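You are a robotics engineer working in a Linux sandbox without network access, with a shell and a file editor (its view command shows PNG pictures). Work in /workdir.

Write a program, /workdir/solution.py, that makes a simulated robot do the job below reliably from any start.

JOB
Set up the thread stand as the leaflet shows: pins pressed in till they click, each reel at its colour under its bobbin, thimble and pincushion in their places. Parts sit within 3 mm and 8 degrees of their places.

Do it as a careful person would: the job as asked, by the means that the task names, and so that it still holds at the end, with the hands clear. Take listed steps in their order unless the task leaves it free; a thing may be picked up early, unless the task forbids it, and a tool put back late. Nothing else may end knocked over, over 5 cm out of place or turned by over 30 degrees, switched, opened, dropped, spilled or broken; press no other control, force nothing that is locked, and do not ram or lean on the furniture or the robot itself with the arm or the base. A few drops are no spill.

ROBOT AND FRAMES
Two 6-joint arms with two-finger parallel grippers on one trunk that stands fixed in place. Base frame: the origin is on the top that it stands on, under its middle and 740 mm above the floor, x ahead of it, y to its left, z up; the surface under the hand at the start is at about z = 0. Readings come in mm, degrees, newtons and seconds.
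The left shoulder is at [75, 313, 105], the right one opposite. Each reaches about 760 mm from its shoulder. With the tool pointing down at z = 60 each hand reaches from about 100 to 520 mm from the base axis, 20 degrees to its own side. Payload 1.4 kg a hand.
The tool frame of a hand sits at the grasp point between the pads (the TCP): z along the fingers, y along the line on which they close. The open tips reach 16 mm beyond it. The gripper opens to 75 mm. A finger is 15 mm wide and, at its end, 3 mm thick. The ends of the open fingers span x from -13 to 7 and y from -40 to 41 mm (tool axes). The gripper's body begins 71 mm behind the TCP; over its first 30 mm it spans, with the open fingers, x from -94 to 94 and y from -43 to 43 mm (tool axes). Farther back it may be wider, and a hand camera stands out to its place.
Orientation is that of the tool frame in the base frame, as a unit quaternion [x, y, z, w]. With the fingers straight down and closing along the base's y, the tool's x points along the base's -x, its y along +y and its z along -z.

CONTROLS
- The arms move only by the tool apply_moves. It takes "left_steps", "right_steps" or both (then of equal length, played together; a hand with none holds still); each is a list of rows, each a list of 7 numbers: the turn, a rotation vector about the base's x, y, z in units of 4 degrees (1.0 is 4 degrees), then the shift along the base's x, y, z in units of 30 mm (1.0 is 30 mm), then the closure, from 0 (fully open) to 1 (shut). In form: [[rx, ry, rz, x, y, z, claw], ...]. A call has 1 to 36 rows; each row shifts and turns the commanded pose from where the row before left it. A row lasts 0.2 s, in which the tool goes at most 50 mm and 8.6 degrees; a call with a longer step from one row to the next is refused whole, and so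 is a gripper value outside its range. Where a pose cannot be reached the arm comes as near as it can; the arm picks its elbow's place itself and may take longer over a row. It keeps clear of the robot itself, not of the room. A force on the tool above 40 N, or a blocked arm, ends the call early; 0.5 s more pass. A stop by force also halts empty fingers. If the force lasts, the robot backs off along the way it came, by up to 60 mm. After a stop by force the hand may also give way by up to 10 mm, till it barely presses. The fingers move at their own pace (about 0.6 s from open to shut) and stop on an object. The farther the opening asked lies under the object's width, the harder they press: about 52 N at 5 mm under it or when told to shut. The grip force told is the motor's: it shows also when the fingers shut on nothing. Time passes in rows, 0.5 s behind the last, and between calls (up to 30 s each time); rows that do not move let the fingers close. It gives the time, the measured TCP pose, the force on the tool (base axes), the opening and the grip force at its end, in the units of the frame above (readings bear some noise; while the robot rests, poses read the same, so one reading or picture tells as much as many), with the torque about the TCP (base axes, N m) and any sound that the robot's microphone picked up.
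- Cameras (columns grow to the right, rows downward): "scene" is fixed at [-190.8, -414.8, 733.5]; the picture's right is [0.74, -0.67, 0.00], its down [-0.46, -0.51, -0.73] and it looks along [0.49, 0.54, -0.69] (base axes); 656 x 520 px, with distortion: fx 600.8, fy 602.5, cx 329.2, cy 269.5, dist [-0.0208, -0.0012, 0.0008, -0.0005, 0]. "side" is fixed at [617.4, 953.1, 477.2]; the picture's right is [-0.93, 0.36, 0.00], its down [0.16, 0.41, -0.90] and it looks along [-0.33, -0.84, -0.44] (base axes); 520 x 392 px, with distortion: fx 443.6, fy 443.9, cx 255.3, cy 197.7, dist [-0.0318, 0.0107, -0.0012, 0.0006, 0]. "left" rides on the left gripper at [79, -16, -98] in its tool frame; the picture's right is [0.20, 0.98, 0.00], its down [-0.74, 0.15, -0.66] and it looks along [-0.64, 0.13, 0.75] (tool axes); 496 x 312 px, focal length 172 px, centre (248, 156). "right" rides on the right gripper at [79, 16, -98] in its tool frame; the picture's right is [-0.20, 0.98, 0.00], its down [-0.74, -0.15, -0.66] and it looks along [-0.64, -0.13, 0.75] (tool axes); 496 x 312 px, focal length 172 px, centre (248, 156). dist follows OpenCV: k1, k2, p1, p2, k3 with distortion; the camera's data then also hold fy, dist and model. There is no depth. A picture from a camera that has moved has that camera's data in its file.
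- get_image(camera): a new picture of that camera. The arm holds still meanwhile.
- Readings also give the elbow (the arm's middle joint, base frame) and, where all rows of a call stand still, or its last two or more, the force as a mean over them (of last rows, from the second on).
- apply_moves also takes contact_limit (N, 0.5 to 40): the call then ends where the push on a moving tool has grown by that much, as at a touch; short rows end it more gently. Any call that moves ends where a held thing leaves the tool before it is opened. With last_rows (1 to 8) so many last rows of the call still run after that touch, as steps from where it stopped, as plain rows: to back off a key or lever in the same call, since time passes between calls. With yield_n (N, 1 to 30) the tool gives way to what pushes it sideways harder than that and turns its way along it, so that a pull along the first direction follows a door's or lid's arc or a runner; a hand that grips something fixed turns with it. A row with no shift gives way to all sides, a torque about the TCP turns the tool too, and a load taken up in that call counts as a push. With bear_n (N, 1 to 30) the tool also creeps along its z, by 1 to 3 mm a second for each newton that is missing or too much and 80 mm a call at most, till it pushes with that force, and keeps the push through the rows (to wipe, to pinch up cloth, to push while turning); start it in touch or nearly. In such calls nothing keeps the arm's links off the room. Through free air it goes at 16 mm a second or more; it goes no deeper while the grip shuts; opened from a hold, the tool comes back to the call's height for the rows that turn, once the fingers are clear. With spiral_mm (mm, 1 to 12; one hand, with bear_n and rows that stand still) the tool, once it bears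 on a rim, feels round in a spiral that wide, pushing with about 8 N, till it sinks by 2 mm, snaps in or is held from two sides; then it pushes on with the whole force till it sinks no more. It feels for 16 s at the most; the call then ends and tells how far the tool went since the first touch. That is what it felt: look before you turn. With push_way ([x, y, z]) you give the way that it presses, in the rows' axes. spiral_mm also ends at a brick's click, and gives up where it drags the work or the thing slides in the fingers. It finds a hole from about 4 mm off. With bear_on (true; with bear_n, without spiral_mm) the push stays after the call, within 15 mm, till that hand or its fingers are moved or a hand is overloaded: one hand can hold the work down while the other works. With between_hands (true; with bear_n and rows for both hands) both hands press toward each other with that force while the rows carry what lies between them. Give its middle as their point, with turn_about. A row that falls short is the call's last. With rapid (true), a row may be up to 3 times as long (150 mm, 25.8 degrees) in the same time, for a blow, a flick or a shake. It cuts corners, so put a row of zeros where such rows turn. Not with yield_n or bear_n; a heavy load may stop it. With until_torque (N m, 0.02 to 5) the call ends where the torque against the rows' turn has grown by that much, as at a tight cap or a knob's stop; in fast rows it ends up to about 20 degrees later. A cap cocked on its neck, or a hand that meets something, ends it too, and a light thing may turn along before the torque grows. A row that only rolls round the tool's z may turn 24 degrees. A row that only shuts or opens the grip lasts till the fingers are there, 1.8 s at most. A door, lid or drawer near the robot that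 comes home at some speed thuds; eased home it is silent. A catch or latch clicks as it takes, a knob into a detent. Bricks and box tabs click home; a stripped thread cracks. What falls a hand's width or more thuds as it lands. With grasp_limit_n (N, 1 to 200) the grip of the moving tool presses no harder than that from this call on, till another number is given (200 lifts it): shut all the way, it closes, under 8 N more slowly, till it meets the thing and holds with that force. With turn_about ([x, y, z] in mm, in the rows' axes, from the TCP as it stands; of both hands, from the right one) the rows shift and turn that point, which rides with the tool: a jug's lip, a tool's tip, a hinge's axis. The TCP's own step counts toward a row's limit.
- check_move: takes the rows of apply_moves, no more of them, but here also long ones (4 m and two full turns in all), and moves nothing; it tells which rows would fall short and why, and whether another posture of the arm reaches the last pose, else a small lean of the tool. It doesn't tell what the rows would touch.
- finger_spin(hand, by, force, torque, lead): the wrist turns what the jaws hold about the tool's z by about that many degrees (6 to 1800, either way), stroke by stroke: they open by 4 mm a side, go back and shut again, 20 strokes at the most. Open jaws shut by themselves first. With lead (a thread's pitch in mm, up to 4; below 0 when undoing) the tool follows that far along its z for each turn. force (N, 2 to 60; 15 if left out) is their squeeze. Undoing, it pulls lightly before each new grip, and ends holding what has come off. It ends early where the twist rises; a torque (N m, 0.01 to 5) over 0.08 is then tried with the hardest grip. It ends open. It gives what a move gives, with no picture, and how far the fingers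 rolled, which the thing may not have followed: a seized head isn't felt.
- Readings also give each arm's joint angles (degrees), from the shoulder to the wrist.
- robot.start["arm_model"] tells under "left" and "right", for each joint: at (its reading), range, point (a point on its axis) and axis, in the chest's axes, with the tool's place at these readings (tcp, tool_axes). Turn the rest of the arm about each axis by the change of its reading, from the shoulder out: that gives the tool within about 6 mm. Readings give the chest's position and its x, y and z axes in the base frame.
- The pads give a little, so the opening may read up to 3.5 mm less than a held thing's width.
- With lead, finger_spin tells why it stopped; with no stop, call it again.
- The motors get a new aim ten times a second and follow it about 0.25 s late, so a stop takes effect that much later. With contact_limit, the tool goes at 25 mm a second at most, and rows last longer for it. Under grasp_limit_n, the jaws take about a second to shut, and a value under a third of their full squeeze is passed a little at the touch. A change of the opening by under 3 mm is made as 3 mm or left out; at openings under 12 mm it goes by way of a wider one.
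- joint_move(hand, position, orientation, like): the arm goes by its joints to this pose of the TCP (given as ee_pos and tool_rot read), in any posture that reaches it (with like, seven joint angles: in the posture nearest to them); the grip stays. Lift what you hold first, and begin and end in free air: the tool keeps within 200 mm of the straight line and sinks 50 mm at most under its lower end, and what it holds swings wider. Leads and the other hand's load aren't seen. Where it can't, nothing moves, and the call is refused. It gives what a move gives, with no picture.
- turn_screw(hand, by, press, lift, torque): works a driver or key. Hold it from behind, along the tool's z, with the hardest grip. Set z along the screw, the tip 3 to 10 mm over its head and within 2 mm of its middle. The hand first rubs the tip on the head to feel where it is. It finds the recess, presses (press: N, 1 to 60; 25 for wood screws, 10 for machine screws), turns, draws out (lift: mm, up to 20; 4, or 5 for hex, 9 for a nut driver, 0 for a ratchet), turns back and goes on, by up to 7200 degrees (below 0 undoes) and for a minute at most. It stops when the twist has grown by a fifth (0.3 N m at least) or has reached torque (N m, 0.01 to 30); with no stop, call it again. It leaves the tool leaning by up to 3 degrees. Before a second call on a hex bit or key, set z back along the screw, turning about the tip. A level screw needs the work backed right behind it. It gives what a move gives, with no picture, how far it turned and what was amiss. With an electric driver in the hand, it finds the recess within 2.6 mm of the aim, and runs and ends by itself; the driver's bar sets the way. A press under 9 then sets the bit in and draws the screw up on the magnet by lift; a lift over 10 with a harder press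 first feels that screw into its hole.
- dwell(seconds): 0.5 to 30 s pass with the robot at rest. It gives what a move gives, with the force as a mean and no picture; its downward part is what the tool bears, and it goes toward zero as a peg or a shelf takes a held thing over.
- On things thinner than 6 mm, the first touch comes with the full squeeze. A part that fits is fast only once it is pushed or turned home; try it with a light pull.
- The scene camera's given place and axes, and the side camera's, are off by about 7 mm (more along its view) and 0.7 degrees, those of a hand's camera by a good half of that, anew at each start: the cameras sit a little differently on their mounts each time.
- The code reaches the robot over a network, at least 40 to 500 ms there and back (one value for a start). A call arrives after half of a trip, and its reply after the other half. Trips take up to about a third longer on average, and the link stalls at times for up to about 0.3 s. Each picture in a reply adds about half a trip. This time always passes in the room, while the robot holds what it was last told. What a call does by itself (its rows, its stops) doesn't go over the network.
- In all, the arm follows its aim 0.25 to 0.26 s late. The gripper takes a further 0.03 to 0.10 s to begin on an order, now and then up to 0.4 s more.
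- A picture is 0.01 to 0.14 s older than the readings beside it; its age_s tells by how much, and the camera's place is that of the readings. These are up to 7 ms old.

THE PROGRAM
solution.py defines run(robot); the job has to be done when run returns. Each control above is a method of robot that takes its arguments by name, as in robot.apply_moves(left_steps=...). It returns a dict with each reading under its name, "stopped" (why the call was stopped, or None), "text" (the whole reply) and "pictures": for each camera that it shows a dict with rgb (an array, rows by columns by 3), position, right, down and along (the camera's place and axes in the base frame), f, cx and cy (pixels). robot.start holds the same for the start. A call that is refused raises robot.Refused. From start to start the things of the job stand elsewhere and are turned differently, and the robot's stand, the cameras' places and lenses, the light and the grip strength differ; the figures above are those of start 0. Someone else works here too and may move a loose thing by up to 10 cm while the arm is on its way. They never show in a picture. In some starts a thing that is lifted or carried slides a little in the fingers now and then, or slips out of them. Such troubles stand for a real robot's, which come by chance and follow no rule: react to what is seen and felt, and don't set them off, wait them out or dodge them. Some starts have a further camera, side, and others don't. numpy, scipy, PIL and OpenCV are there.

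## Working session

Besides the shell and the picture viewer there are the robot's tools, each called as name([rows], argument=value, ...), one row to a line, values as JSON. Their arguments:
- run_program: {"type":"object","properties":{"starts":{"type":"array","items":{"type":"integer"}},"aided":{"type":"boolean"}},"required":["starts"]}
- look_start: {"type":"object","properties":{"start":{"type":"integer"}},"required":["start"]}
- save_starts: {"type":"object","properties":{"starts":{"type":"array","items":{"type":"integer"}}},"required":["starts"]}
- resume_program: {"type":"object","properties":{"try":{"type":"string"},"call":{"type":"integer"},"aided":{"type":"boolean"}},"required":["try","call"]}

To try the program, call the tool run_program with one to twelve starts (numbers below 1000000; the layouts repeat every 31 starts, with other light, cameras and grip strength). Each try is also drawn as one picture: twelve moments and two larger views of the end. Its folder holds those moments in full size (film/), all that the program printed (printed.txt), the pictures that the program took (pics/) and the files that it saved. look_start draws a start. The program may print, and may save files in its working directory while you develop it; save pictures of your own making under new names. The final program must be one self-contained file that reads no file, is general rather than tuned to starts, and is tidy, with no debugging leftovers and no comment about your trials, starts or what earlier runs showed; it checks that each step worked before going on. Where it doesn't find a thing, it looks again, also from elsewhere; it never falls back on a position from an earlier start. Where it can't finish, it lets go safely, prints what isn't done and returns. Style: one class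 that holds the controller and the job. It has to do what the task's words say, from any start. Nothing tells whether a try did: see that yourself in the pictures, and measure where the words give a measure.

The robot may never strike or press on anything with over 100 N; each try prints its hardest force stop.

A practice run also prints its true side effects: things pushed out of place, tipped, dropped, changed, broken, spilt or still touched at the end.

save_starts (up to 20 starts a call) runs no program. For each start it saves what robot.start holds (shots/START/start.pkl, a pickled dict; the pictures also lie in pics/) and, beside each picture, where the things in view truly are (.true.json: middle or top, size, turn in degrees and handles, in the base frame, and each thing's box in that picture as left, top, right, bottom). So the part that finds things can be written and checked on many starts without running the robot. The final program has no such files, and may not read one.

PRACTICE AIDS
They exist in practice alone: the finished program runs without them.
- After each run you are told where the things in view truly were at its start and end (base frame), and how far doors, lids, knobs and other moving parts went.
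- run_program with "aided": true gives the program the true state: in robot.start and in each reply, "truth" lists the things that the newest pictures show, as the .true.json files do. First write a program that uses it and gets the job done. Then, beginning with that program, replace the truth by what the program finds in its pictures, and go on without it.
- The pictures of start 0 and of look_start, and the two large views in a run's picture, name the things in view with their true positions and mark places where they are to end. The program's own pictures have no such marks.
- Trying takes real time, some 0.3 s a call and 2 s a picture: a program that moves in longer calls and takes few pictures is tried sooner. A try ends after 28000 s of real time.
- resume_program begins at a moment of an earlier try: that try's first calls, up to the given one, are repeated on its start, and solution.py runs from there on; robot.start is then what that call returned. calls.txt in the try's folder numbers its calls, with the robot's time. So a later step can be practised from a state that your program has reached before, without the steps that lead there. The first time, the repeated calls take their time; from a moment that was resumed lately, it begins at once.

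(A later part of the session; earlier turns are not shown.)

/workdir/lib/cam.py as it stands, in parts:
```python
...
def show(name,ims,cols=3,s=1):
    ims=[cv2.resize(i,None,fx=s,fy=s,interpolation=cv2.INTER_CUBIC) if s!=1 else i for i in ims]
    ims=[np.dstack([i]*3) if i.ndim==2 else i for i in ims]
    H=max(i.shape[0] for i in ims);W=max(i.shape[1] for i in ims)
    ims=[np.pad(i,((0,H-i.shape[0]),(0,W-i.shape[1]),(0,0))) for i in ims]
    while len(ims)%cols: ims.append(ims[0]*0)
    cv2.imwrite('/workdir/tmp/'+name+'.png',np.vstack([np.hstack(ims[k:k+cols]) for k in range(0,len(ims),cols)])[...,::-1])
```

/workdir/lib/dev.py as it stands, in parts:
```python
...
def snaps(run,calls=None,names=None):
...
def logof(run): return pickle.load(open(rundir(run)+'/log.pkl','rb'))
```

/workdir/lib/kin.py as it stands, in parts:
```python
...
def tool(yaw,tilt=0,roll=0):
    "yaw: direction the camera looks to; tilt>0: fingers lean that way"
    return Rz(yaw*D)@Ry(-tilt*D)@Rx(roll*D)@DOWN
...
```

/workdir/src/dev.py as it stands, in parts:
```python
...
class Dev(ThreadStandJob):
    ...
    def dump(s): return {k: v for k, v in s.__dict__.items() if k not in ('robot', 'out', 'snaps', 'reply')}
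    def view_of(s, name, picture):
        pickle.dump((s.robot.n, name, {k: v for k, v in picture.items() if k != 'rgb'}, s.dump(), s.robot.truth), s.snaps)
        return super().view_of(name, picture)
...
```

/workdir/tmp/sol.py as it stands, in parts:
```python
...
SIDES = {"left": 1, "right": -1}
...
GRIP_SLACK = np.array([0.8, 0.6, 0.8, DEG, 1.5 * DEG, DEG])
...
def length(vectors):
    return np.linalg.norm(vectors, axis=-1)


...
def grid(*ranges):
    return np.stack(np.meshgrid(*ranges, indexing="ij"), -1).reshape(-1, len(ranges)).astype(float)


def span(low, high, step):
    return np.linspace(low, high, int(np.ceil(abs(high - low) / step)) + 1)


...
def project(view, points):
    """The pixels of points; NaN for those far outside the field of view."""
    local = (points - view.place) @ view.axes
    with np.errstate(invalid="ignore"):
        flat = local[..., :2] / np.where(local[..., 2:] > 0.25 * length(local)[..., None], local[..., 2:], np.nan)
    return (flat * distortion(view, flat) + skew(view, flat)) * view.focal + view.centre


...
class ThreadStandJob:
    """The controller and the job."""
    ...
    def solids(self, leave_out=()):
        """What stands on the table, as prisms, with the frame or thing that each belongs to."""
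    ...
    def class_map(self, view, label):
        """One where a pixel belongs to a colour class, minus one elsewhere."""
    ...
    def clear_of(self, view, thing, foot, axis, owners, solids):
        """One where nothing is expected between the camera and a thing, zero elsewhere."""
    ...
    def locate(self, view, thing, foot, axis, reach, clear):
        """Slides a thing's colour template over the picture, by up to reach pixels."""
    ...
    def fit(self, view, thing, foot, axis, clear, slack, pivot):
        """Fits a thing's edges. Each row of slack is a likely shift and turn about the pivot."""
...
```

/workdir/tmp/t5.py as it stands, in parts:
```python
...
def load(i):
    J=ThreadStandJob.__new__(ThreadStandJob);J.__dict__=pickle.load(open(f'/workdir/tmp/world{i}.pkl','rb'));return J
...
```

```bash
cd /workdir && ls runs | tail -20; ls runs/014_start1 | head -30; ls tmp; cat tmp/sv.py tmp/held.py; cat lib/tr.py 2>/dev/null || cat tmp/tr.py
```

```text
004_start6
005_start6
006_start12
007_start12
008_start12
009_start4
010_start9
011_start9
012_start9
013_start0
013_start12
013_start9
014_start1
014_start2
014_start3
014_start4
014_start6
014_start7
014_start8
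014_start9
calls.txt
film
film.png
log.pkl
notes.txt
pics
printed.txt
snaps.pkl
solution.py
a.png
b.png
ba1.py
ba2.py
ba3.py
ba4.py
col.py
e1.py
e2.py
e3.py
e4.py
ed1.py
ft.py
geo.py
held.py
k.py
kin0.py
leaf.py
m0.png
m12.png
m18.png
m24.png
m30.png
m6.png
map.py
map0.png
map16.png
mont.py
o1
o2
obs.pkl
sc.py
sc2.py
shape.py
sol.py
st.py
sv.py
t1.py
t2.py
t3.py
t4.py
t5.py
t6.py
th.py
tr.py
v1.py
views.pkl
w.py
world0.pkl
world1.pkl
world10.pkl
world11.pkl
world12.pkl
world13.pkl
world14.pkl
world15.pkl
world16.pkl
world17.pkl
world18.pkl
world19.pkl
world2.pkl
world20.pkl
world21.pkl
world22.pkl
world23.pkl
world24.pkl
world25.pkl
world26.pkl
world27.pkl
world28.pkl
world29.pkl
world3.pkl
world30.pkl
world4.pkl
world5.pkl
world6.pkl
world7.pkl
world8.pkl
world9.pkl
x1.py
x2.py
x3.py
x4.py
"sv.py run calls [scale x0 y0 x1 y1] [raw]"
import sys;sys.path[:0]=['/workdir/lib']
from dev import *
a=sys.argv;raw='raw' in a;a=[x for x in a if x!='raw'];calls=list(map(int,a[2].split(',')));s=float(a[3]) if len(a)>3 else 1;box=list(map(int,a[4:8])) or None
ims=[];R=[]
for J,name,pic in snaps(a[1],calls):
    v=J.look(name);ims.append(draw(J,v,s,box,not box))
    im=pic['rgb'][box[1]:box[3],box[0]:box[2]] if box else pic['rgb'];R.append(cv2.resize(im,None,fx=s,fy=s,interpolation=cv2.INTER_CUBIC))
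cols=max(1,min(len(ims),int(1600//ims[0].shape[1])))
show('a',R+ims if raw else ims,cols)
"held.py run from to [box]"
import sys;sys.path[:0]=['/workdir/lib']
from dev import *
ims=[]
for a in sys.argv[1:]:
  run,lo,hi=a.split(':')
  for J,name,pic in snaps(run,range(int(lo),int(hi)+1),list(SIDES)):
    c=262 if name=='left' else 238
    im=cv2.resize(pic['rgb'][70:190,c-45:c+45],None,fx=2.2,fy=2.2,interpolation=cv2.INTER_CUBIC);cv2.putText(im,str(J.n),(2,14),0,.5,(255,0,0));ims.append(im)
show('a',ims[:32],8)
import json,glob,pickle,numpy as np
def truth(i):
    d={}
    for f in glob.glob(f'/workdir/shots/{i}/pics/*.true.json'):
        for t in json.load(open(f))['things']:
            d[(t['name'],tuple(t['centre']))]=t
    return list(d.values())
if __name__=='__main__':
  names={}
  for i in range(40):
    T=truth(i)
    s=pickle.load(open(f'/workdir/shots/{i}/start.pkl','rb'))
    st=[t for t in T if t['name']=='thread stand'][0]
    pins=[t['centre'][:2] for t in T if 'pin' in t['name'].split()]
    print(i,len(T),st['centre'],st['yaw'],st['size'],pins,list(s['pictures'])[3:],s['pictures']['scene']['position'])
    for t in T: names.setdefault(t['name'],[]).append(t['centre']+t['size'])
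  for n,v in names.items():
    v=np.array(v);print(n,len(v),v.min(0),v.max(0))
```

View /workdir/start0/pics/000_scene.png

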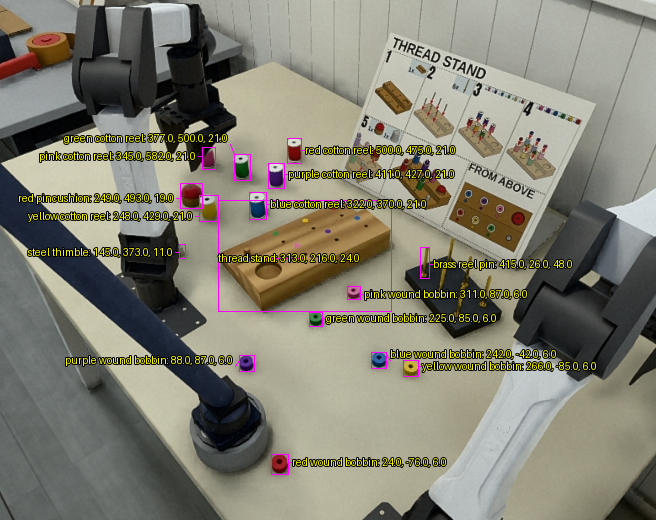

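```bash
cd /workdir && for r in runs/014_*; do echo "== $r"; grep -E "TROUBLE|MORE|slid|real" $r/notes.txt | cut -c1-230 | head -14; tail -3 $r/printed.txt | cut -c1-200; done
```

```text
== runs/014_start1
#328 slid [24.07 -0.72 58.72] [-0.44  0.02 -0.9 ] [22.98 -1.63 67.54] [-0.45  0.02 -0.89] 0.47098005 0.6753121
#348 TROUBLE row 1 steps farther than a row can; nothing moved None 
#371 TROUBLE it is out of reach None snap
#371 MORE it is out of reach
#691 slid [ 0.08 -0.   31.38] [-0.1 -0.  -1. ] [ 0.96 -0.29 42.45] [-0.08  0.01 -1.  ] 0.21369995 0.87096435
#721 TROUBLE the left arm was stopped stopped in row 11 (left hand): the held thing left the tool; the commanded pose is now the measured one thud
#730 TROUBLE no hand can take it to its place None thud
#730 TROUBLE no hand can take it to its place None thud
#730 TROUBLE no hand can take it to its place None thud
#731 real 933.24 cpu 94.61 MB 421
Not done: the thimble: no hand can take it to its place
== runs/014_start2
#640 real 985.60 cpu 93.85 MB 427
== runs/014_start3
#41 TROUBLE the right arm was stopped stopped in row 14 (right hand): the arm was blocked (forearm on something outside); the commanded pose is now the measured one 
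#43 TROUBLE the right arm was stopped stopped in row 5 (right hand): the arm was blocked; the commanded pose is now the measured one 
#45 TROUBLE the right arm was stopped stopped in row 4 (right hand): the arm was blocked; the commanded pose is now the measured one 
#160 TROUBLE row 2 steps farther than a row can; nothing moved None snap
#186 TROUBLE it is out of reach None snap
#328 TROUBLE row 2 steps farther than a row can; nothing moved None snap
#402 TROUBLE row 2 steps farther than a row can; nothing moved None popsnap
#500 TROUBLE row 1 steps farther than a row can; nothing moved None pop
#566 TROUBLE row 2 steps farther than a row can; nothing moved None snap
#568 real 722.49 cpu 46.45 MB 423
Not done: pin 6: row 2 steps farther than a row can; nothing moved
== runs/014_start4
#95 TROUBLE it does not click None 
#119 TROUBLE it does not click None 
#137 TROUBLE it does not click None 
#163 TROUBLE it does not click None 
#164 real 249.10 cpu 22.05 MB 421
Not done: pin 1: it does not click
== runs/014_start6
#111 slid [10.49 -0.51 62.31] [-0.22  0.03 -0.98] [-17.58  -0.47  64.25] [ 0.15  0.02 -0.99] 0.42633903 0.7099816
#140 TROUBLE the right arm was stopped stopped in row 4 (right hand): the force on the tool passed its limit at 40 N (the readings are from after the stop); the commanded pose is now the measured one 
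#144 slid [-17.55  -0.2   64.1 ] [ 0.14  0.02 -0.99] [-23.23  -0.2   74.55] [ 0.33  0.02 -0.94] 0.26200336 0.51124173
#152 slid [-23.23  -0.2   74.55] [ 0.33  0.02 -0.94] [-33.25  -1.67  77.62] [ 0.52  0.03 -0.85] 0.25784114 0.5241314
#160 TROUBLE it is out of reach None 
#178 slid [-34.28  -1.11  77.53] [ 0.54  0.03 -0.84] [-37.98  -2.58  88.28] [ 0.52  0.04 -0.85] 0 0.61974275
#186 slid [-37.98  -2.58  88.28] [ 0.52  0.04 -0.85] [-43.48  -4.36  92.04] [ 0.57  0.06 -0.82] 0 0.5509967
#190 slid [-43.48  -4.36  92.04] [ 0.57  0.06 -0.82] [ 2.32 -4.96 99.85] [ 0.2   0.05 -0.98] 0 0.509357
#197 TROUBLE row 1 steps farther than a row can; nothing moved None 
#227 TROUBLE the right arm was stopped stopped in row 5 (right hand): the force on the tool passed its limit at 40 N (the readings are from after the stop); the commanded pose is now the measured one 
#229 real 317.95 cpu 29.57 MB 427
Not done: pin 2: the right arm was stopped
== runs/014_start7
#269 TROUBLE row 2 steps farther than a row can; nothing moved None snap
#553 TROUBLE it does not go in None pop
#553 MORE it is out of reach
#880 TROUBLE it does not go in None 
#880 MORE it is out of reach
#1062 TROUBLE it does not go in None 
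#1063 real 1044.14 cpu 63.44 MB 425
Not done: pin 4: it does not go in
== runs/014_start8
#275 TROUBLE row 2 steps farther than a row can; nothing moved None snap
#460 TROUBLE it does not go in None 
#460 MORE it is out of reach
#647 TROUBLE it does not go in None 
#647 MORE it is out of reach
#812 TROUBLE it does not go in None 
#813 real 918.30 cpu 56.14 MB 419
Not done: pin 6: it does not go in
== runs/014_start9
#467 TROUBLE no hand can take it to its place None 
#467 TROUBLE no hand can take it to its place None 
#467 TROUBLE no hand can take it to its place None 
#467 TROUBLE no hand can take it to its place None 
#583 slid [ 1.5  -0.   21.27] [-0.18  0.   -0.98] [-1.2  -0.27 17.28] [ 0.1   0.01 -1.  ] 0.40700978 0.77936184
#583 TROUBLE the hand has no room at its place None 
#583 TROUBLE the hand has no room at its place None 
#583 TROUBLE the hand has no room at its place None 
#583 TROUBLE the hand has no room at its place None 
#583 real 827.11 cpu 85.67 MB 426
Not done: green bobbin: no hand can take it to its place
Not done: the thimble: the hand has no room at its place
```

```bash
cd /workdir && sed -n 1,60p runs/014_start2/notes.txt | cut -c1-200; cat tmp/t6.py tmp/t1.py tmp/t3.py tmp/t5.py
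```

```text
#66 plan pin 1 0.01 right [ 0.14  0.11 -0.98] [ 419.23 -104.01    8.  ]
#72 take 39 0 [ 0.04 -0.64  1.36]
#75 take 0 0 [-0.3   0.76 -0.19]
#76 shut 4.20
#78 load ([-0.03  0.66 -0.04  0.4   0.54 -0.14] 0.7224046)
#78 carry 0.00 [-0.25 -0.95 -0.19] [ 0.04  0.18 -0.98]
#80 load ([-0.03  0.64  0.11  0.62  0.39 -0.18] 0.72327054)
#88 load ([-0.1   0.7  -0.04  0.56  0.27 -0.16] 0.73475075)
#88 hover [0. 0. 0.] [ 0.81  0.85 17.09] [-0.27 -0.08 57.3 ] 9
#96 load ([-0.19  0.66  0.07  0.69  0.15 -0.2 ] 0.6831032)
#96 hover [0. 0. 0.] [-0.03 -1.47 15.3 ] [-0.16  0.21 57.3 ] 8
#100 load ([-0.1   0.62  0.04  0.63  0.31 -0.18] 0.72579277)
#100 hover [0. 0. 0.] [ 0.52 -1.24 16.93] [ 0.15  0.31 57.29] 9
#102 load ([-0.14  0.74  0.05  0.7   0.19 -0.22] 0.7556907)
#102 hover [0. 0. 0.] [ 1.07  0.15 16.77] [-0.26  0.02 57.3 ] 9
#104 dab [-0.82 -0.99  8.31] [-0.2, -0.4, 4.5]
#105 down [-1.5   0.01  8.13] [0.8, -1.4, 7.0] 
#106 press 10 [-1.06 -0.86  7.16] [0.1, 1.0, 10.7] 
#107 press 16 [-1.23 -0.93  2.19] [0.2, 0.2, 15.8] snap
#108 seated [-2.36  0.77  4.32] [-0.26 -0.95 -0.19] 355.48
#111 placed pin 1 False 0
#111 plan pin 2 0.02 right [ 0.15  0.09 -0.98] [ 412.58 -154.09    8.  ]
#115 take 39 0 [ 0.17  0.28 -0.19]
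#118 take 0 0 [-0.32  1.11 -0.46]
#119 shut 4.20
#121 load ([ 0.12  0.38 -0.12  0.35  0.7  -0.1 ] 0.77340573)
#121 carry 0.00 [-0.37 -0.91 -0.19] [ 0.06  0.18 -0.98]
#123 load ([-0.32  0.6  -0.11  0.43  0.65 -0.16] 0.7216569)
#128 load ([-0.19  0.71  0.01  0.54  0.61 -0.19] 0.83141476)
#128 hover [0. 0. 0.] [ 0.2  -0.43 15.68] [-0.12  0.22 57.3 ] 8
#130 dab [-0.84 -1.02 10.1 ] [0.2, 0.6, 5.2]
#131 down [-1.05 -0.25  8.02] [0.5, 0.0, 5.9] 
#132 press 10 [-0.84 -1.2   6.25] [-0.2, -0.1, 8.0] 
#133 press 16 [-1.29 -1.14  1.07] [-0.4, -0.8, 14.5] snap
#134 seated [-2.64  0.6   3.42] [-0.36 -0.91 -0.18] 355.50
#137 placed pin 2 False 1
#137 plan pin 3 0.01 right [ 0.17  0.02 -0.98] [ 406.13 -203.75    8.  ]
#141 take 39 0 [ 1.08  0.18 -1.5 ]
#144 take 0 0 [-0.62 -0.01  0.24]
#145 shut 4.20
#147 load ([-0.09  0.83 -0.06  0.67  0.36 -0.18] 0.88365626)
#147 carry 0.00 [-0.48 -0.86 -0.18] [ 0.08  0.17 -0.98]
#149 load ([-0.22  0.78  0.1   0.64  0.3  -0.19] 0.77502805)
#157 load ([-0.24  0.59 -0.11  0.32  0.56 -0.08] 0.8046175)
#157 hover [0. 0. 0.] [-0.03 -1.22 17.64] [ 0.2   0.36 57.29] 11
#160 load ([-0.3   0.6  -0.15  0.51  0.45 -0.14] 0.8218751)
#160 hover [0. 0. 0.] [ 0.14 -0.17 16.92] [-0.16 -0.   57.3 ] 10
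#162 dab [-0.39  1.26 15.02] [-0.1, 1.6, 7.2]
#165 load ([-0.35  0.6   0.02  0.13  0.14 -0.07] 0.8673953)
#165 hover [ 0.  -0.4  0. ] [ 0.07  0.19 15.86] [-0.   -0.42 57.29] 11
#167 dab [-1.26 -0.36 10.06] [0.4, -0.6, 3.6]
#168 down [-1.41  0.38  7.7 ] [-0.4, -0.4, 5.3] 
#169 press 10 [-1.69  0.02  5.7 ] [-0.3, -1.1, 8.7] 
#170 press 16 [-1.83 -0.43  0.21] [-1.2, -1.7, 14.0] snap
#171 seated [-1.19  0.47  2.6 ] [-0.47 -0.86 -0.18] 355.50
#174 placed pin 3 False 1
#174 plan pin 4 0.47 right [ 0.39  0.16 -0.91] [ 469.02 -111.59    8.  ]
#179 take 39 0 [ 0.9   0.77 -0.09]
#182 take 0 0 [-1.03  0.85  0.3 ]
#183 shut 4.20
import sys;sys.path[:0]=['/workdir/lib']
from dev import *
ims=[]
for run in sys.argv[1:]:
    V=[]
    for J,name,pic in snaps(run,range(15),['scene','side']): V.append((J.view_of(name,pic)))
    J.find_furniture(V,[J.stand,J.leaflet]);print(run,J.state[J.stand.slot]/[1,1,DEG],J.state[J.leaflet.slot]/[1,1,DEG])
    ims+=[draw(J,V[-2 if len(J.cameras)>1 else -1]),draw(J,V[0])]
    for v in V[::-1]:
        J.see(v);print('  ',v.name,[t.name for t in v.seen if t.frame is J.stand],J.state[J.stand.slot]/[1,1,DEG])
show('a',ims,2)
import sys;sys.path[:0]=['/workdir/lib']
from dev import *
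ims=[]
for i in map(int,sys.argv[1:]):
    s=pickle.load(open(f'/workdir/shots/{i}/start.pkl','rb'));t0=time.time()
    J=ThreadStandJob(Record(start=s));T={t['name']:t for t in truth(i)}
    V=[J.view_of(n,s['pictures'][n]) for n in J.cameras]
    J.find_furniture(V,[J.stand,J.leaflet,J.holder]);t1=time.time()
    st=T['thread stand'];e0=J.state[J.stand.slot]-[*st['centre'][:2],st['yaw']*DEG]
    for v in V: J.see(v)
    for h in SIDES:
        v=J.view_of(h,s['pictures'][h]);J.calibrate_camera(v);J.mask_arms(v);J.see(v);V.append(v)
    for v in V: J.aim(v)
    bad=[(t.name,int(length(J.pose_of(t)[0][:2]-T[tname(t)]['centre'][:2]))) for t in J.parts[6:] if t.frame.known and tname(t) in T]
    pe=min(length(J.pose_of(p)[0][:2]-T['brass reel pin']['centre'][:2]) for p in J.pins) if 'brass reel pin' in T else -1
    print(i,'stand',e0[:2].round(),round((e0[2]/DEG+180)%360-180),'pin',round(pe),'leaf',(J.state[J.leaflet.slot]/[1,1,DEG]).round(),'n',len(bad),[b for b in bad if b[1]>25],[a.tips_seen for a in J.arms.values()],[len(v.seen) for v in V],'%.1f %.1f'%(t1-t0,time.time()-t1))
    ims+=[draw(J,V[0])]
    if len(sys.argv)<4: ims+=[draw(J,v,1.3) for v in V[1:]]
show('a',ims[:6],2 if len(sys.argv)<4 else 3)
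import sys;sys.path[:0]=['/workdir/lib']
from dev import *
def world(i):
    s=pickle.load(open(f'/workdir/shots/{i}/start.pkl','rb'))
    J=ThreadStandJob(Record(start=s));T={t['name']:t for t in truth(i)}
    V=[J.view_of(n,s['pictures'][n]) for n in J.cameras]
    st=T['thread stand'];J.set_frame(J.stand,[*st['centre'][:2],st['yaw']*DEG],[1,1,.01])
    J.find_furniture(V,[J.leaflet,J.holder])
    p=T.get('brass reel pin');pe=min(length(J.pose_of(q)[0][:2]-p['centre'][:2]) for q in J.pins) if p else -1
    for t in J.parts[6:]:
        if tname(t) in T: J.set_frame(t.own,[*T[tname(t)]['centre'][:2],0],[1,1,.01])
    for h,a in J.arms.items(): a.joints=np.radians([95*SIDES[h],-25,10,-10,0,0])
    return J,pe,V
if __name__=='__main__':
  ims=[]
  for i in range(31):
    t0=time.time();J,pe,V=world(i);out=[];ims.append(draw(J,V[0]))
    pickle.dump(J.__dict__,open(f'/workdir/tmp/world{i}.pkl','wb'))
    print(i,round(pe),(J.state[J.leaflet.slot]/[1,1,DEG]).round(),end=' | ')
  for k in range(2): show('ab'[k],[cv2.resize(m,(400,317),interpolation=cv2.INTER_AREA) for m in ims[16*k:16*k+16]],4)
import sys;sys.path[:0]=['/workdir/lib']
from dev import *
def load(i):
    J=ThreadStandJob.__new__(ThreadStandJob);J.__dict__=pickle.load(open(f'/workdir/tmp/world{i}.pkl','rb'));return J
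if __name__=='__main__':
  for i in map(int,sys.argv[1:]):
    J=load(i);out='';t0=time.time()
    jobs=[(p,HOLES[k]-12*UP,22,22,24) for k,p in enumerate(J.pins)]+[(p,HOLES[k]+2*UP,35,72,46) for k,p in enumerate(J.reels)]+[(p,HOLES[k]+44*UP,25,30,37) for k,p in enumerate(J.bobbins)]+[(J.cushion,RECESS,35,20,56),(J.thimble,PEG,30,24,34)]
    for n,(t,dst,r0,r1,gap) in enumerate(jobs):
        if n%6==0: out+=' |'
        if not t.frame.known: out+=' ?'
        else:
            H=J.holds(t);res={}
            for h in SIDES:
                a=J.stances(h,t,H,J.pose_of(t)[0],r0,gap)[0].min(1)+((TILTS/DEG-10)/25)**2;b=J.stances(h,t,H,J.in_frame(J.stand,dst),r1,gap-4)[0].min(1)
                res[h]=((a+b).min(),a.min(),b.min(),TILTS[(a+b).argmin()]/DEG)
            h=min(res,key=lambda h:res[h][0])
            if np.isfinite(res[h][0]): out+=' %s%d'%(h[0],round(res[h][3]))+('!' if res[h][0]>10 else '')
            else: out+=' '+('X' if min(r[1] for r in res.values())==np.inf else 'Y' if min(r[2] for r in res.values())==np.inf else '~')
        t.frame,t.foot=J.stand,dst
    print(i,out,flush=True)
```

```bash
cd /workdir && cat lib/cam.py | head -30; cat > tmp/wall.py <<'E'
import sys;sys.path[:0]=['/workdir/lib']
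from dev import *
ims=[]
for i in map(int,sys.argv[1:]):
    s=pickle.load(open(f'/workdir/shots/{i}/start.pkl','rb'))
    J=ThreadStandJob(Record(start=s))
    for n in ('scene','right'):
        v=J.view_of(n,s['pictures'][n])
        im=np.clip(v.image,0,255).astype(np.uint8);t=J.class_map(v,'table')>0
        im[t]=im[t]*[.7,1,.7]
        for y,c in ((-450,(255,0,0)),(-600,(0,0,255))):
            for p in project(v,grid(span(-100,700,10),[y],[0])):
                if np.isfinite(p).all(): cv2.circle(im,tuple(map(int,p)),1,c,-1)
        ims.append(cv2.resize(im,(400,280),interpolation=cv2.INTER_AREA))
show('a',ims,4)
E
python tmp/wall.py 3 18 20 22 24 1 34 9
```

```text
import cv2, numpy as np
def camR(p): return np.stack([p['right'],p['down'],p['along']],1)
def proj(p,P,R=None,t=None):
    R=camR(p) if R is None else R; t=p['position'] if t is None else t
    d=(np.asarray(P,float)-t)@R; z=np.maximum(d[...,2],1e-3); x=d[...,0]/z; y=d[...,1]/z
    k=p.get('dist')
    if k is not None:
        r2=x*x+y*y; s=1+k[0]*r2+k[1]*r2*r2
        x,y=x*s+2*k[2]*x*y+k[3]*(r2+2*x*x),y*s+k[2]*(r2+2*y*y)+2*k[3]*x*y
    return np.stack([p['f']*x+p['cx'],p.get('fy',p['f'])*y+p['cy']],-1)
def show(name,ims,cols=3,s=1):
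    ims=[cv2.resize(i,None,fx=s,fy=s,interpolation=cv2.INTER_CUBIC) if s!=1 else i for i in ims]
    ims=[np.dstack([i]*3) if i.ndim==2 else i for i in ims]
    H=max(i.shape[0] for i in ims);W=max(i.shape[1] for i in ims)
    ims=[np.pad(i,((0,H-i.shape[0]),(0,W-i.shape[1]),(0,0))) for i in ims]
    while len(ims)%cols: ims.append(ims[0]*0)
    cv2.imwrite('/workdir/tmp/'+name+'.png',np.vstack([np.hstack(ims[k:k+cols]) for k in range(0,len(ims),cols)])[...,::-1])
```

View /workdir/tmp/a.png

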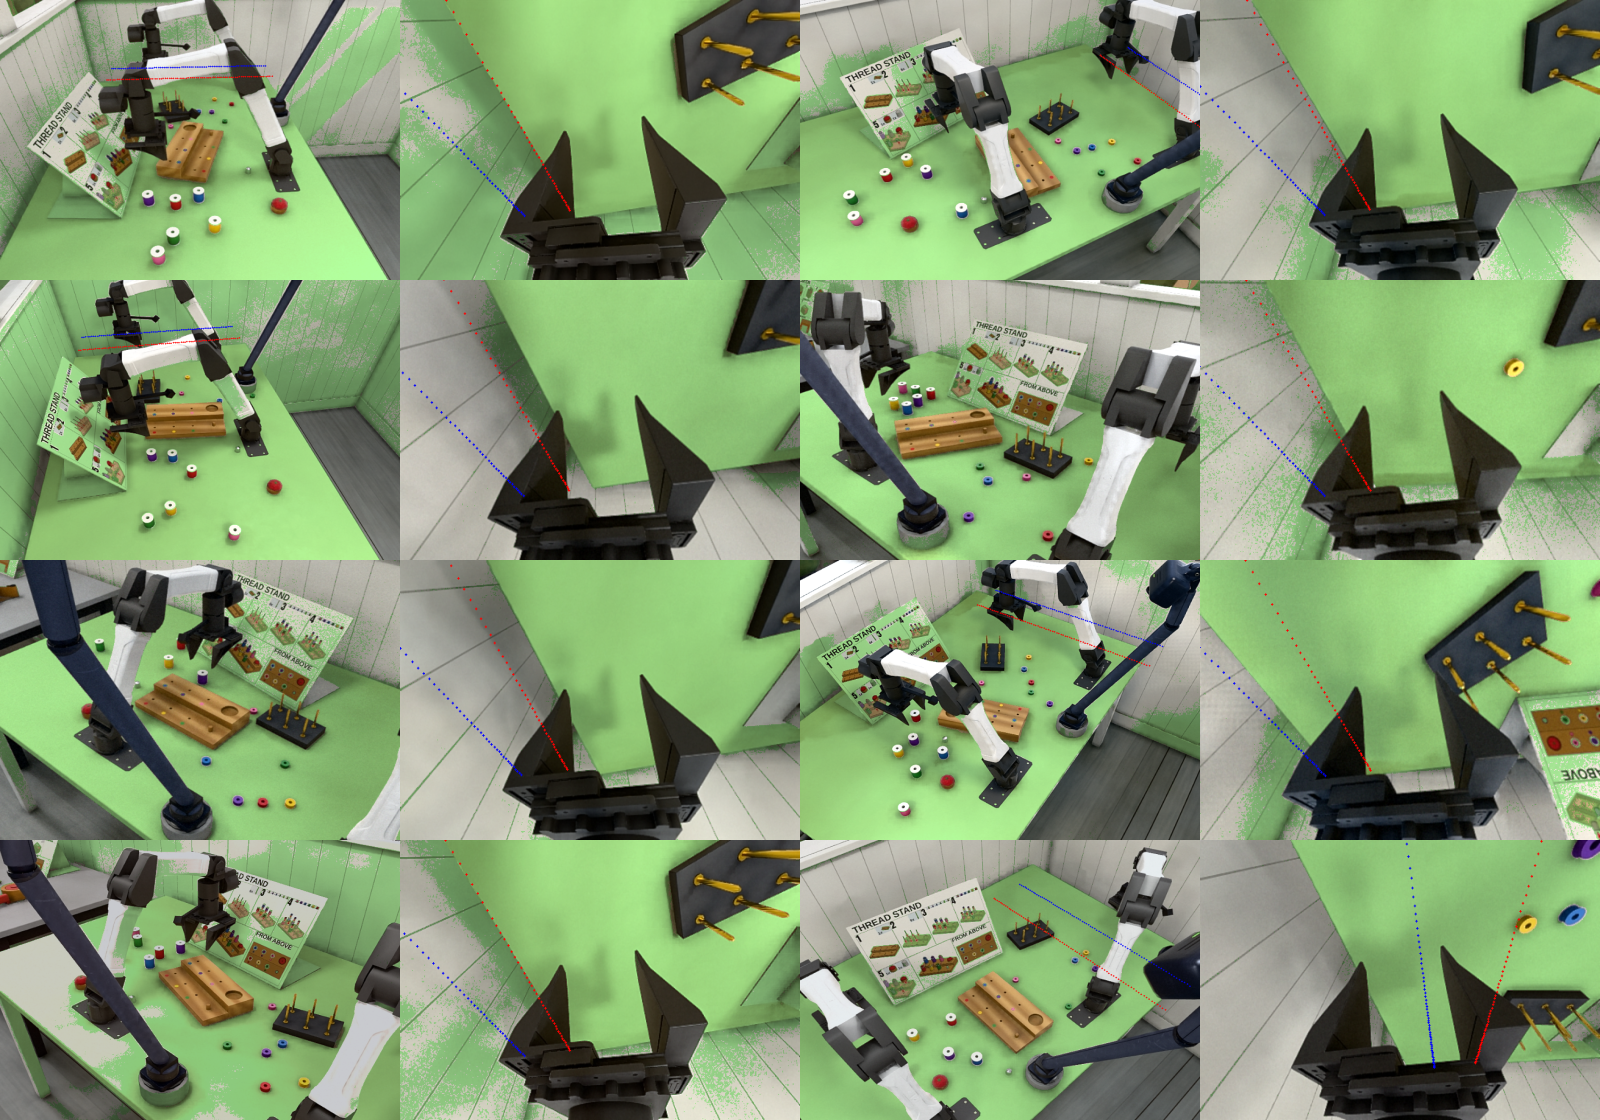

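```bash
cd /workdir && cat > tmp/sl.py <<'E'
import sys;sys.path[:0]=['/workdir/lib']
from dev import *
SL=np.arange(-4,17,2.)
out=[]
for run in sys.argv[1:]:
  first={}
  for J,name,pic in snaps(run,None,list(SIDES)):
    t=J.arms[name].load
    if not t: first.pop(name,None);continue
    g=first.setdefault(name,t.grip)
    v=J.view_of(name,pic);place,tool=v.tool
    foot,axis=place+tool@g.foot,tool@g.axis;room=J.solids()
    clear=J.clear_of(v,t,foot,axis,*room)
    slack=np.diag(GRIP_SLACK)@np.kron(np.eye(2),tool.T)
    row=[]
    for s in SL:
        f=J.fit(v,t,foot-s*axis,axis,clear,slack,place)
        if f:
            m=J.locate(v,t,f.foot,f.axis,1,clear)
            row.append((f.support,m.quality,(f.amounts**2).sum(),(foot-f.foot)@axis))
        else: row.append((0,0,0,s))
    out.append((run,J.n,t.kind,t.name,np.array(row)))
pickle.dump(out,open('/workdir/tmp/sl%s.pkl'%sys.argv[1],'wb'));print(len(out))
E
(python tmp/sl.py 014_start1 014_start6 014_start3 & python tmp/sl.py 014_start2 014_start9 ; wait)
cat > tmp/sl2.py <<'E'
import pickle,glob,numpy as np
np.set_printoptions(precision=2,suppress=True,linewidth=200)
O=sum([pickle.load(open(f,'rb')) for f in glob.glob('/workdir/tmp/sl014*.pkl')],[])
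for k in ('pin','reel','bobbin','pincushion','thimble'):
    A=np.array([o[4] for o in O if o[2]==k]);print(k,len(A))
    for c,n in enumerate(('sup','qual','amt')): print('  ',n,np.median(A[:,:,c],0),' p10@0',np.percentile(A[:,2,c],10).round(2))
for o in O:
    s=o[4][:,0]+o[4][:,1]-0.01*o[4][:,2];b=s.argmax()
    if abs(o[4][b,3])>1.5 and s[b]>s[2]+0.1: print(o[:4],'%.1f'%o[4][b,3],'%.2f %.2f'%(s[b],s[2]),o[4][b,:3],o[4][2,:3])
E
python tmp/sl2.py | cut -c1-170 | head -70
```

```text
62
133
pin 116
   sup [0.6  0.64 0.68 0.69 0.66 0.6  0.57 0.57 0.57 0.58 0.57]  p10@0 0.52
   qual [0.42 0.44 0.44 0.46 0.45 0.47 0.47 0.46 0.44 0.43 0.43]  p10@0 0.29
   amt [3.21 2.48 1.66 1.56 2.76 1.47 1.2  0.99 1.05 0.97 0.81]  p10@0 0.62
reel 36
   sup [0.59 0.91 0.93 0.9  0.38 0.37 0.37 0.34 0.31 0.3  0.3 ]  p10@0 0.88
   qual [0.28 0.33 0.33 0.33 0.27 0.25 0.23 0.18 0.12 0.1  0.05]  p10@0 0.29
   amt [5.4  4.24 0.89 4.27 1.11 0.76 2.86 1.61 0.7  0.5  0.56]  p10@0 0.15
bobbin 33
   sup [0.35 0.83 0.85 0.85 0.34 0.33 0.32 0.36 0.35 0.32 0.29]  p10@0 0.77
   qual [0.63 0.82 0.84 0.85 0.53 0.46 0.42 0.25 0.23 0.2  0.09]  p10@0 0.75
   amt [3.66 3.41 1.31 3.64 4.08 2.18 1.65 1.15 1.05 2.19 1.37]  p10@0 0.64
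pincushion 6
   sup [0.43 0.76 0.76 0.69 0.48 0.38 0.25 0.2  0.21 0.2  0.21]  p10@0 0.69
   qual [0.81 0.85 0.86 0.86 0.85 0.67 0.6  0.58 0.51 0.49 0.46]  p10@0 0.85
   amt [5.23 3.6  1.94 4.59 4.86 1.22 1.37 1.16 0.88 0.63 0.72]  p10@0 0.28
thimble 4
   sup [0.51 0.54 0.59 0.59 0.34 0.32 0.26 0.27 0.26 0.3  0.28]  p10@0 0.44
   qual [0.26 0.3  0.29 0.28 0.19 0.19 0.2  0.17 0.15 0.13 0.09]  p10@0 0.19
   amt [5.92 4.01 1.88 2.22 1.41 1.32 1.37 1.46 0.53 1.06 2.09]  p10@0 1.09
('014_start2', 212, 'pin', 'pin 4') 1.7 1.23 1.13 [0.83 0.42 1.84] [0.73 0.42 1.99]
('014_start2', 238, 'pin', 'pin 5') 5.5 1.17 1.03 [0.86 0.36 5.53] [0.72 0.33 2.04]
('014_start2', 584, 'bobbin', 'pink bobbin') 3.0 1.77 1.63 [0.91 0.9  3.89] [0.78 0.89 4.13]
('014_start9', 218, 'pin', 'pin 5') 3.7 1.29 1.09 [0.79 0.56 6.47] [0.6  0.51 1.77]
('014_start9', 249, 'pin', 'pin 6') 5.5 1.22 1.03 [0.8  0.45 2.96] [0.63 0.41 1.1 ]
('014_start9', 259, 'pin', 'pin 6') 1.9 1.23 1.10 [0.81 0.42 0.23] [0.69 0.43 1.93]
('014_start9', 583, 'thimble', 'the thimble') 14.1 0.69 0.57 [0.29 0.4  0.28] [0.41 0.17 1.33]
('014_start1', 78, 'pin', 'pin 1') 12.3 1.04 0.91 [0.65 0.4  1.31] [0.53 0.38 0.7 ]
('014_start1', 143, 'pin', 'pin 3') 2.1 1.37 1.27 [0.74 0.64 0.9 ] [0.61 0.69 3.63]
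('014_start1', 145, 'pin', 'pin 3') 1.8 1.18 1.06 [0.69 0.5  1.43] [0.58 0.48 0.08]
('014_start1', 223, 'pin', 'pin 5') 1.9 1.21 1.08 [0.65 0.58 1.88] [0.52 0.57 1.29]
('014_start1', 328, 'pin', 'pin 6') 4.2 1.16 0.96 [0.67 0.5  0.7 ] [0.47 0.52 3.07]
('014_start1', 336, 'pin', 'pin 6') 5.9 1.26 1.07 [0.76 0.51 0.53] [0.59 0.48 0.21]
('014_start6', 111, 'pin', 'pin 2') -3.7 0.86 0.75 [0.55 0.39 7.34] [0.43 0.38 5.6 ]
('014_start6', 133, 'pin', 'pin 2') 7.8 0.89 0.72 [0.58 0.33 1.85] [0.51 0.22 1.28]
('014_start6', 144, 'pin', 'pin 2') 16.5 0.74 0.56 [0.27 0.5  2.91] [0.24 0.37 4.51]
('014_start6', 152, 'pin', 'pin 2') 16.3 0.80 0.52 [0.32 0.5  1.16] [0.23 0.32 2.7 ]
('014_start6', 170, 'pin', 'pin 2') 3.9 0.72 0.57 [0.44 0.3  1.97] [0.36 0.22 1.51]
('014_start6', 178, 'pin', 'pin 2') 14.3 0.47 0.32 [0.33 0.18 2.99] [0.3  0.03 1.33]
('014_start6', 186, 'pin', 'pin 2') 11.9 0.47 0.29 [0.29 0.19 0.95] [0.24 0.06 1.63]
('014_start3', 517, 'pin', 'pin 6') 7.6 1.38 1.05 [0.85 0.54 1.67] [0.65 0.41 1.42]
```

```bash
cd /workdir && python tmp/sv.py 014_start2 78,96,123,160,212,238 3 195 75 283 185 raw
```

```text
(no output)
```

View /workdir/tmp/a.png

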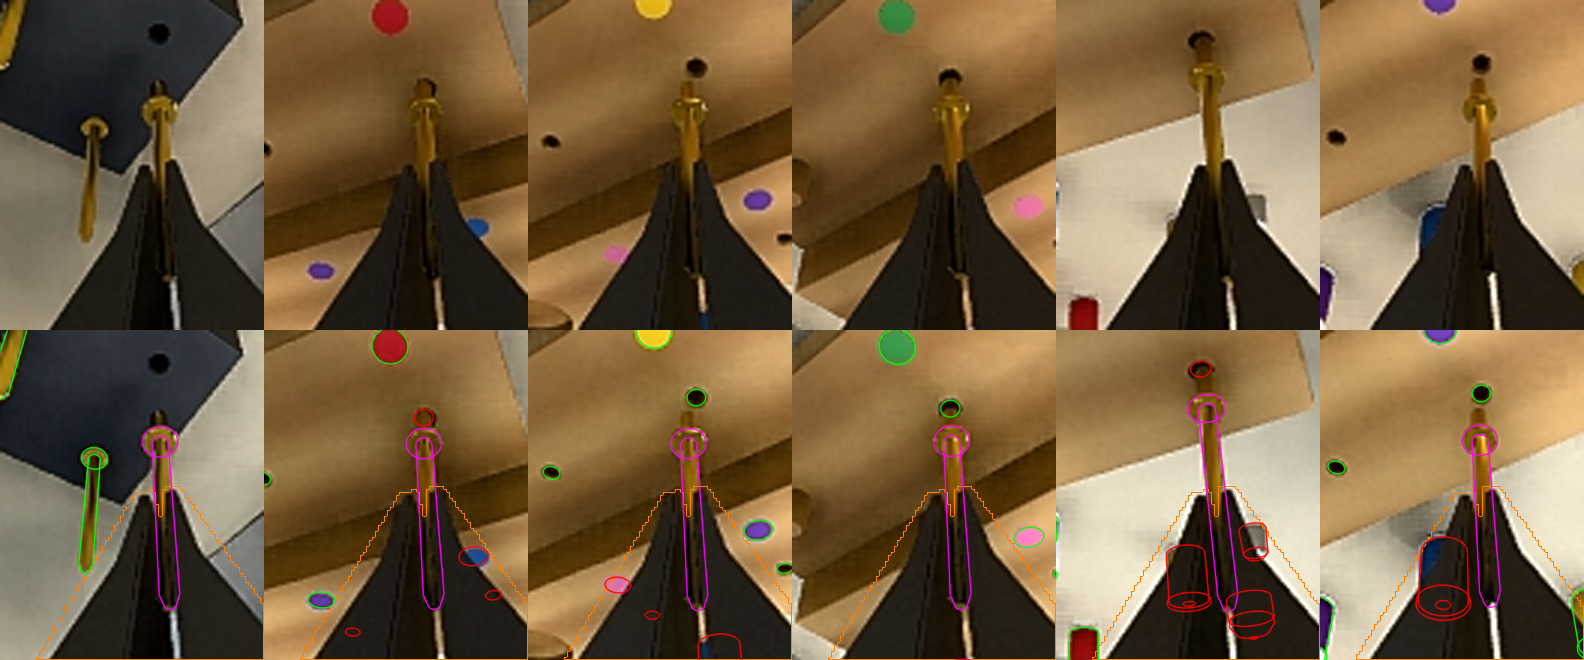

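```bash
cd /workdir && cat > tmp/fz.py <<'E'
import sys;sys.path[:0]=['/workdir/lib']
from dev import *
for run in sys.argv[1:]:
    L,_=logof(run)
    for h in SIDES:
        F=np.array([r[f'{h}_ft_force'] for n,name,k,r in L if name=='apply_moves' and len(k.get(f'{h}_steps',[]))==2])
        if len(F): print(run,h,len(F),np.percentile(F[:,2],[1,10,50,90,99]),np.percentile(length(F[:,:2]),[50,90,99]))
E
python tmp/fz.py 014_start1 014_start2 014_start9 014_start8; grep -E "hover" runs/014_start9/notes.txt | head -30 | cut -c1-90
```

```text
014_start1 left 82 [-1.14 -0.8   0.2   4.    6.3 ] [0.98 1.82 2.54]
014_start1 right 134 [-1.8  -1.1  -0.1   0.7   1.73] [1.42 2.72 3.69]
014_start2 left 42 [-1.69 -0.98  0.05  0.99  1.32] [0.92 1.58 2.72]
014_start2 right 100 [-1.61 -1.    0.    1.2   3.31] [1.21 2.34 3.5 ]
014_start9 left 21 [-1.32 -0.9  -0.1   0.7   0.9 ] [1.2  2.11 2.86]
014_start9 right 98 [-1.9 -1.  -0.1  0.7  1.1] [1.02 1.9  2.77]
014_start8 right 379 [-2.2  -1.4  -0.3   0.8   1.64] [1.28 2.89 4.48]
#85 hover [0. 0. 0.] [-0.4   0.76 16.5 ] [-0.08 -0.17 57.3 ] 5
#91 hover [0. 0. 0.] [ 0.09  0.08 16.83] [-0.02  0.25 57.3 ] 5
#117 hover [0. 0. 0.] [-0.63 -0.16 17.49] [ 0.17 -0.09 57.3 ] 7
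#146 hover [0. 0. 0.] [ 0.14 -0.84 17.33] [ 0.42  0.49 57.29] 11
#151 hover [0. 0. 0.] [ 0.23 -1.17 17.09] [-0.54  0.41 57.29] 11
#154 hover [0. 0. 0.] [ 0.58  0.28 16.13] [-0.95 -1.18 57.28] 9
#187 hover [0. 0. 0.] [-0.29  0.02 17.33] [-0.26 -0.21 57.29] 8
#214 hover [0. 0. 0.] [ 0.24 -1.28 17.69] [ 0.64  0.6  57.29] 7
#218 hover [0. 0. 0.] [ 0.68  0.12 16.12] [-0.66 -0.01 57.29] 9
#249 hover [0. 0. 0.] [ 1.   -1.76 15.95] [-0.69 -0.01 57.29] 5
#254 hover [0. 0. 0.] [ 0.79  0.57 16.95] [-0.42  0.11 57.29] 4
#259 hover [0. 0. 0.] [-0.02 -0.42 16.94] [ 0.48  0.06 57.29] 4
#287 hover [0. 0. 0.] [ 0.21  0.69 67.36] [ 0.38 -0.21 57.29] 6
#312 hover [0. 0. 0.] [-0.32 -0.51 66.39] [ 0.4  -0.15 57.29] 8
#336 hover [0. 0. 0.] [-0.4  -0.52 66.17] [ 0.03 -0.12 57.3 ] 9
#360 hover [0. 0. 0.] [ 1.   -0.62 67.74] [-0.27 -0.18 57.29] 6
#382 hover [0. 0. 0.] [-0.42  0.45 66.95] [-0.03  0.22 57.3 ] 7
#406 hover [0. 0. 0.] [-0.02  0.81 64.97] [ 0.16 -0.36 57.29] 11
#437 hover [0. 0. 0.] [-0.28 -0.83 25.36] [ 0.45  0.21 57.29] 5
#462 hover [0. 0. 0.] [-0.31 -0.64 24.99] [-0.07  0.09 57.3 ] 7
#489 hover [0. 0. 0.] [ 0.29 -0.15 25.08] [-0.4  -0.27 57.29] 5
#517 hover [0. 0. 0.] [-0.92 -0.03 24.61] [-0.37  0.08 57.29] 5
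#535 hover [0. 0. 0.] [-0.64 -0.24 25.16] [ 0.06  0.34 57.29] 6
#566 hover [0. 0. 0.] [ 0.71  0.41 12.43] [-0.08  0.   57.3 ] 15
```

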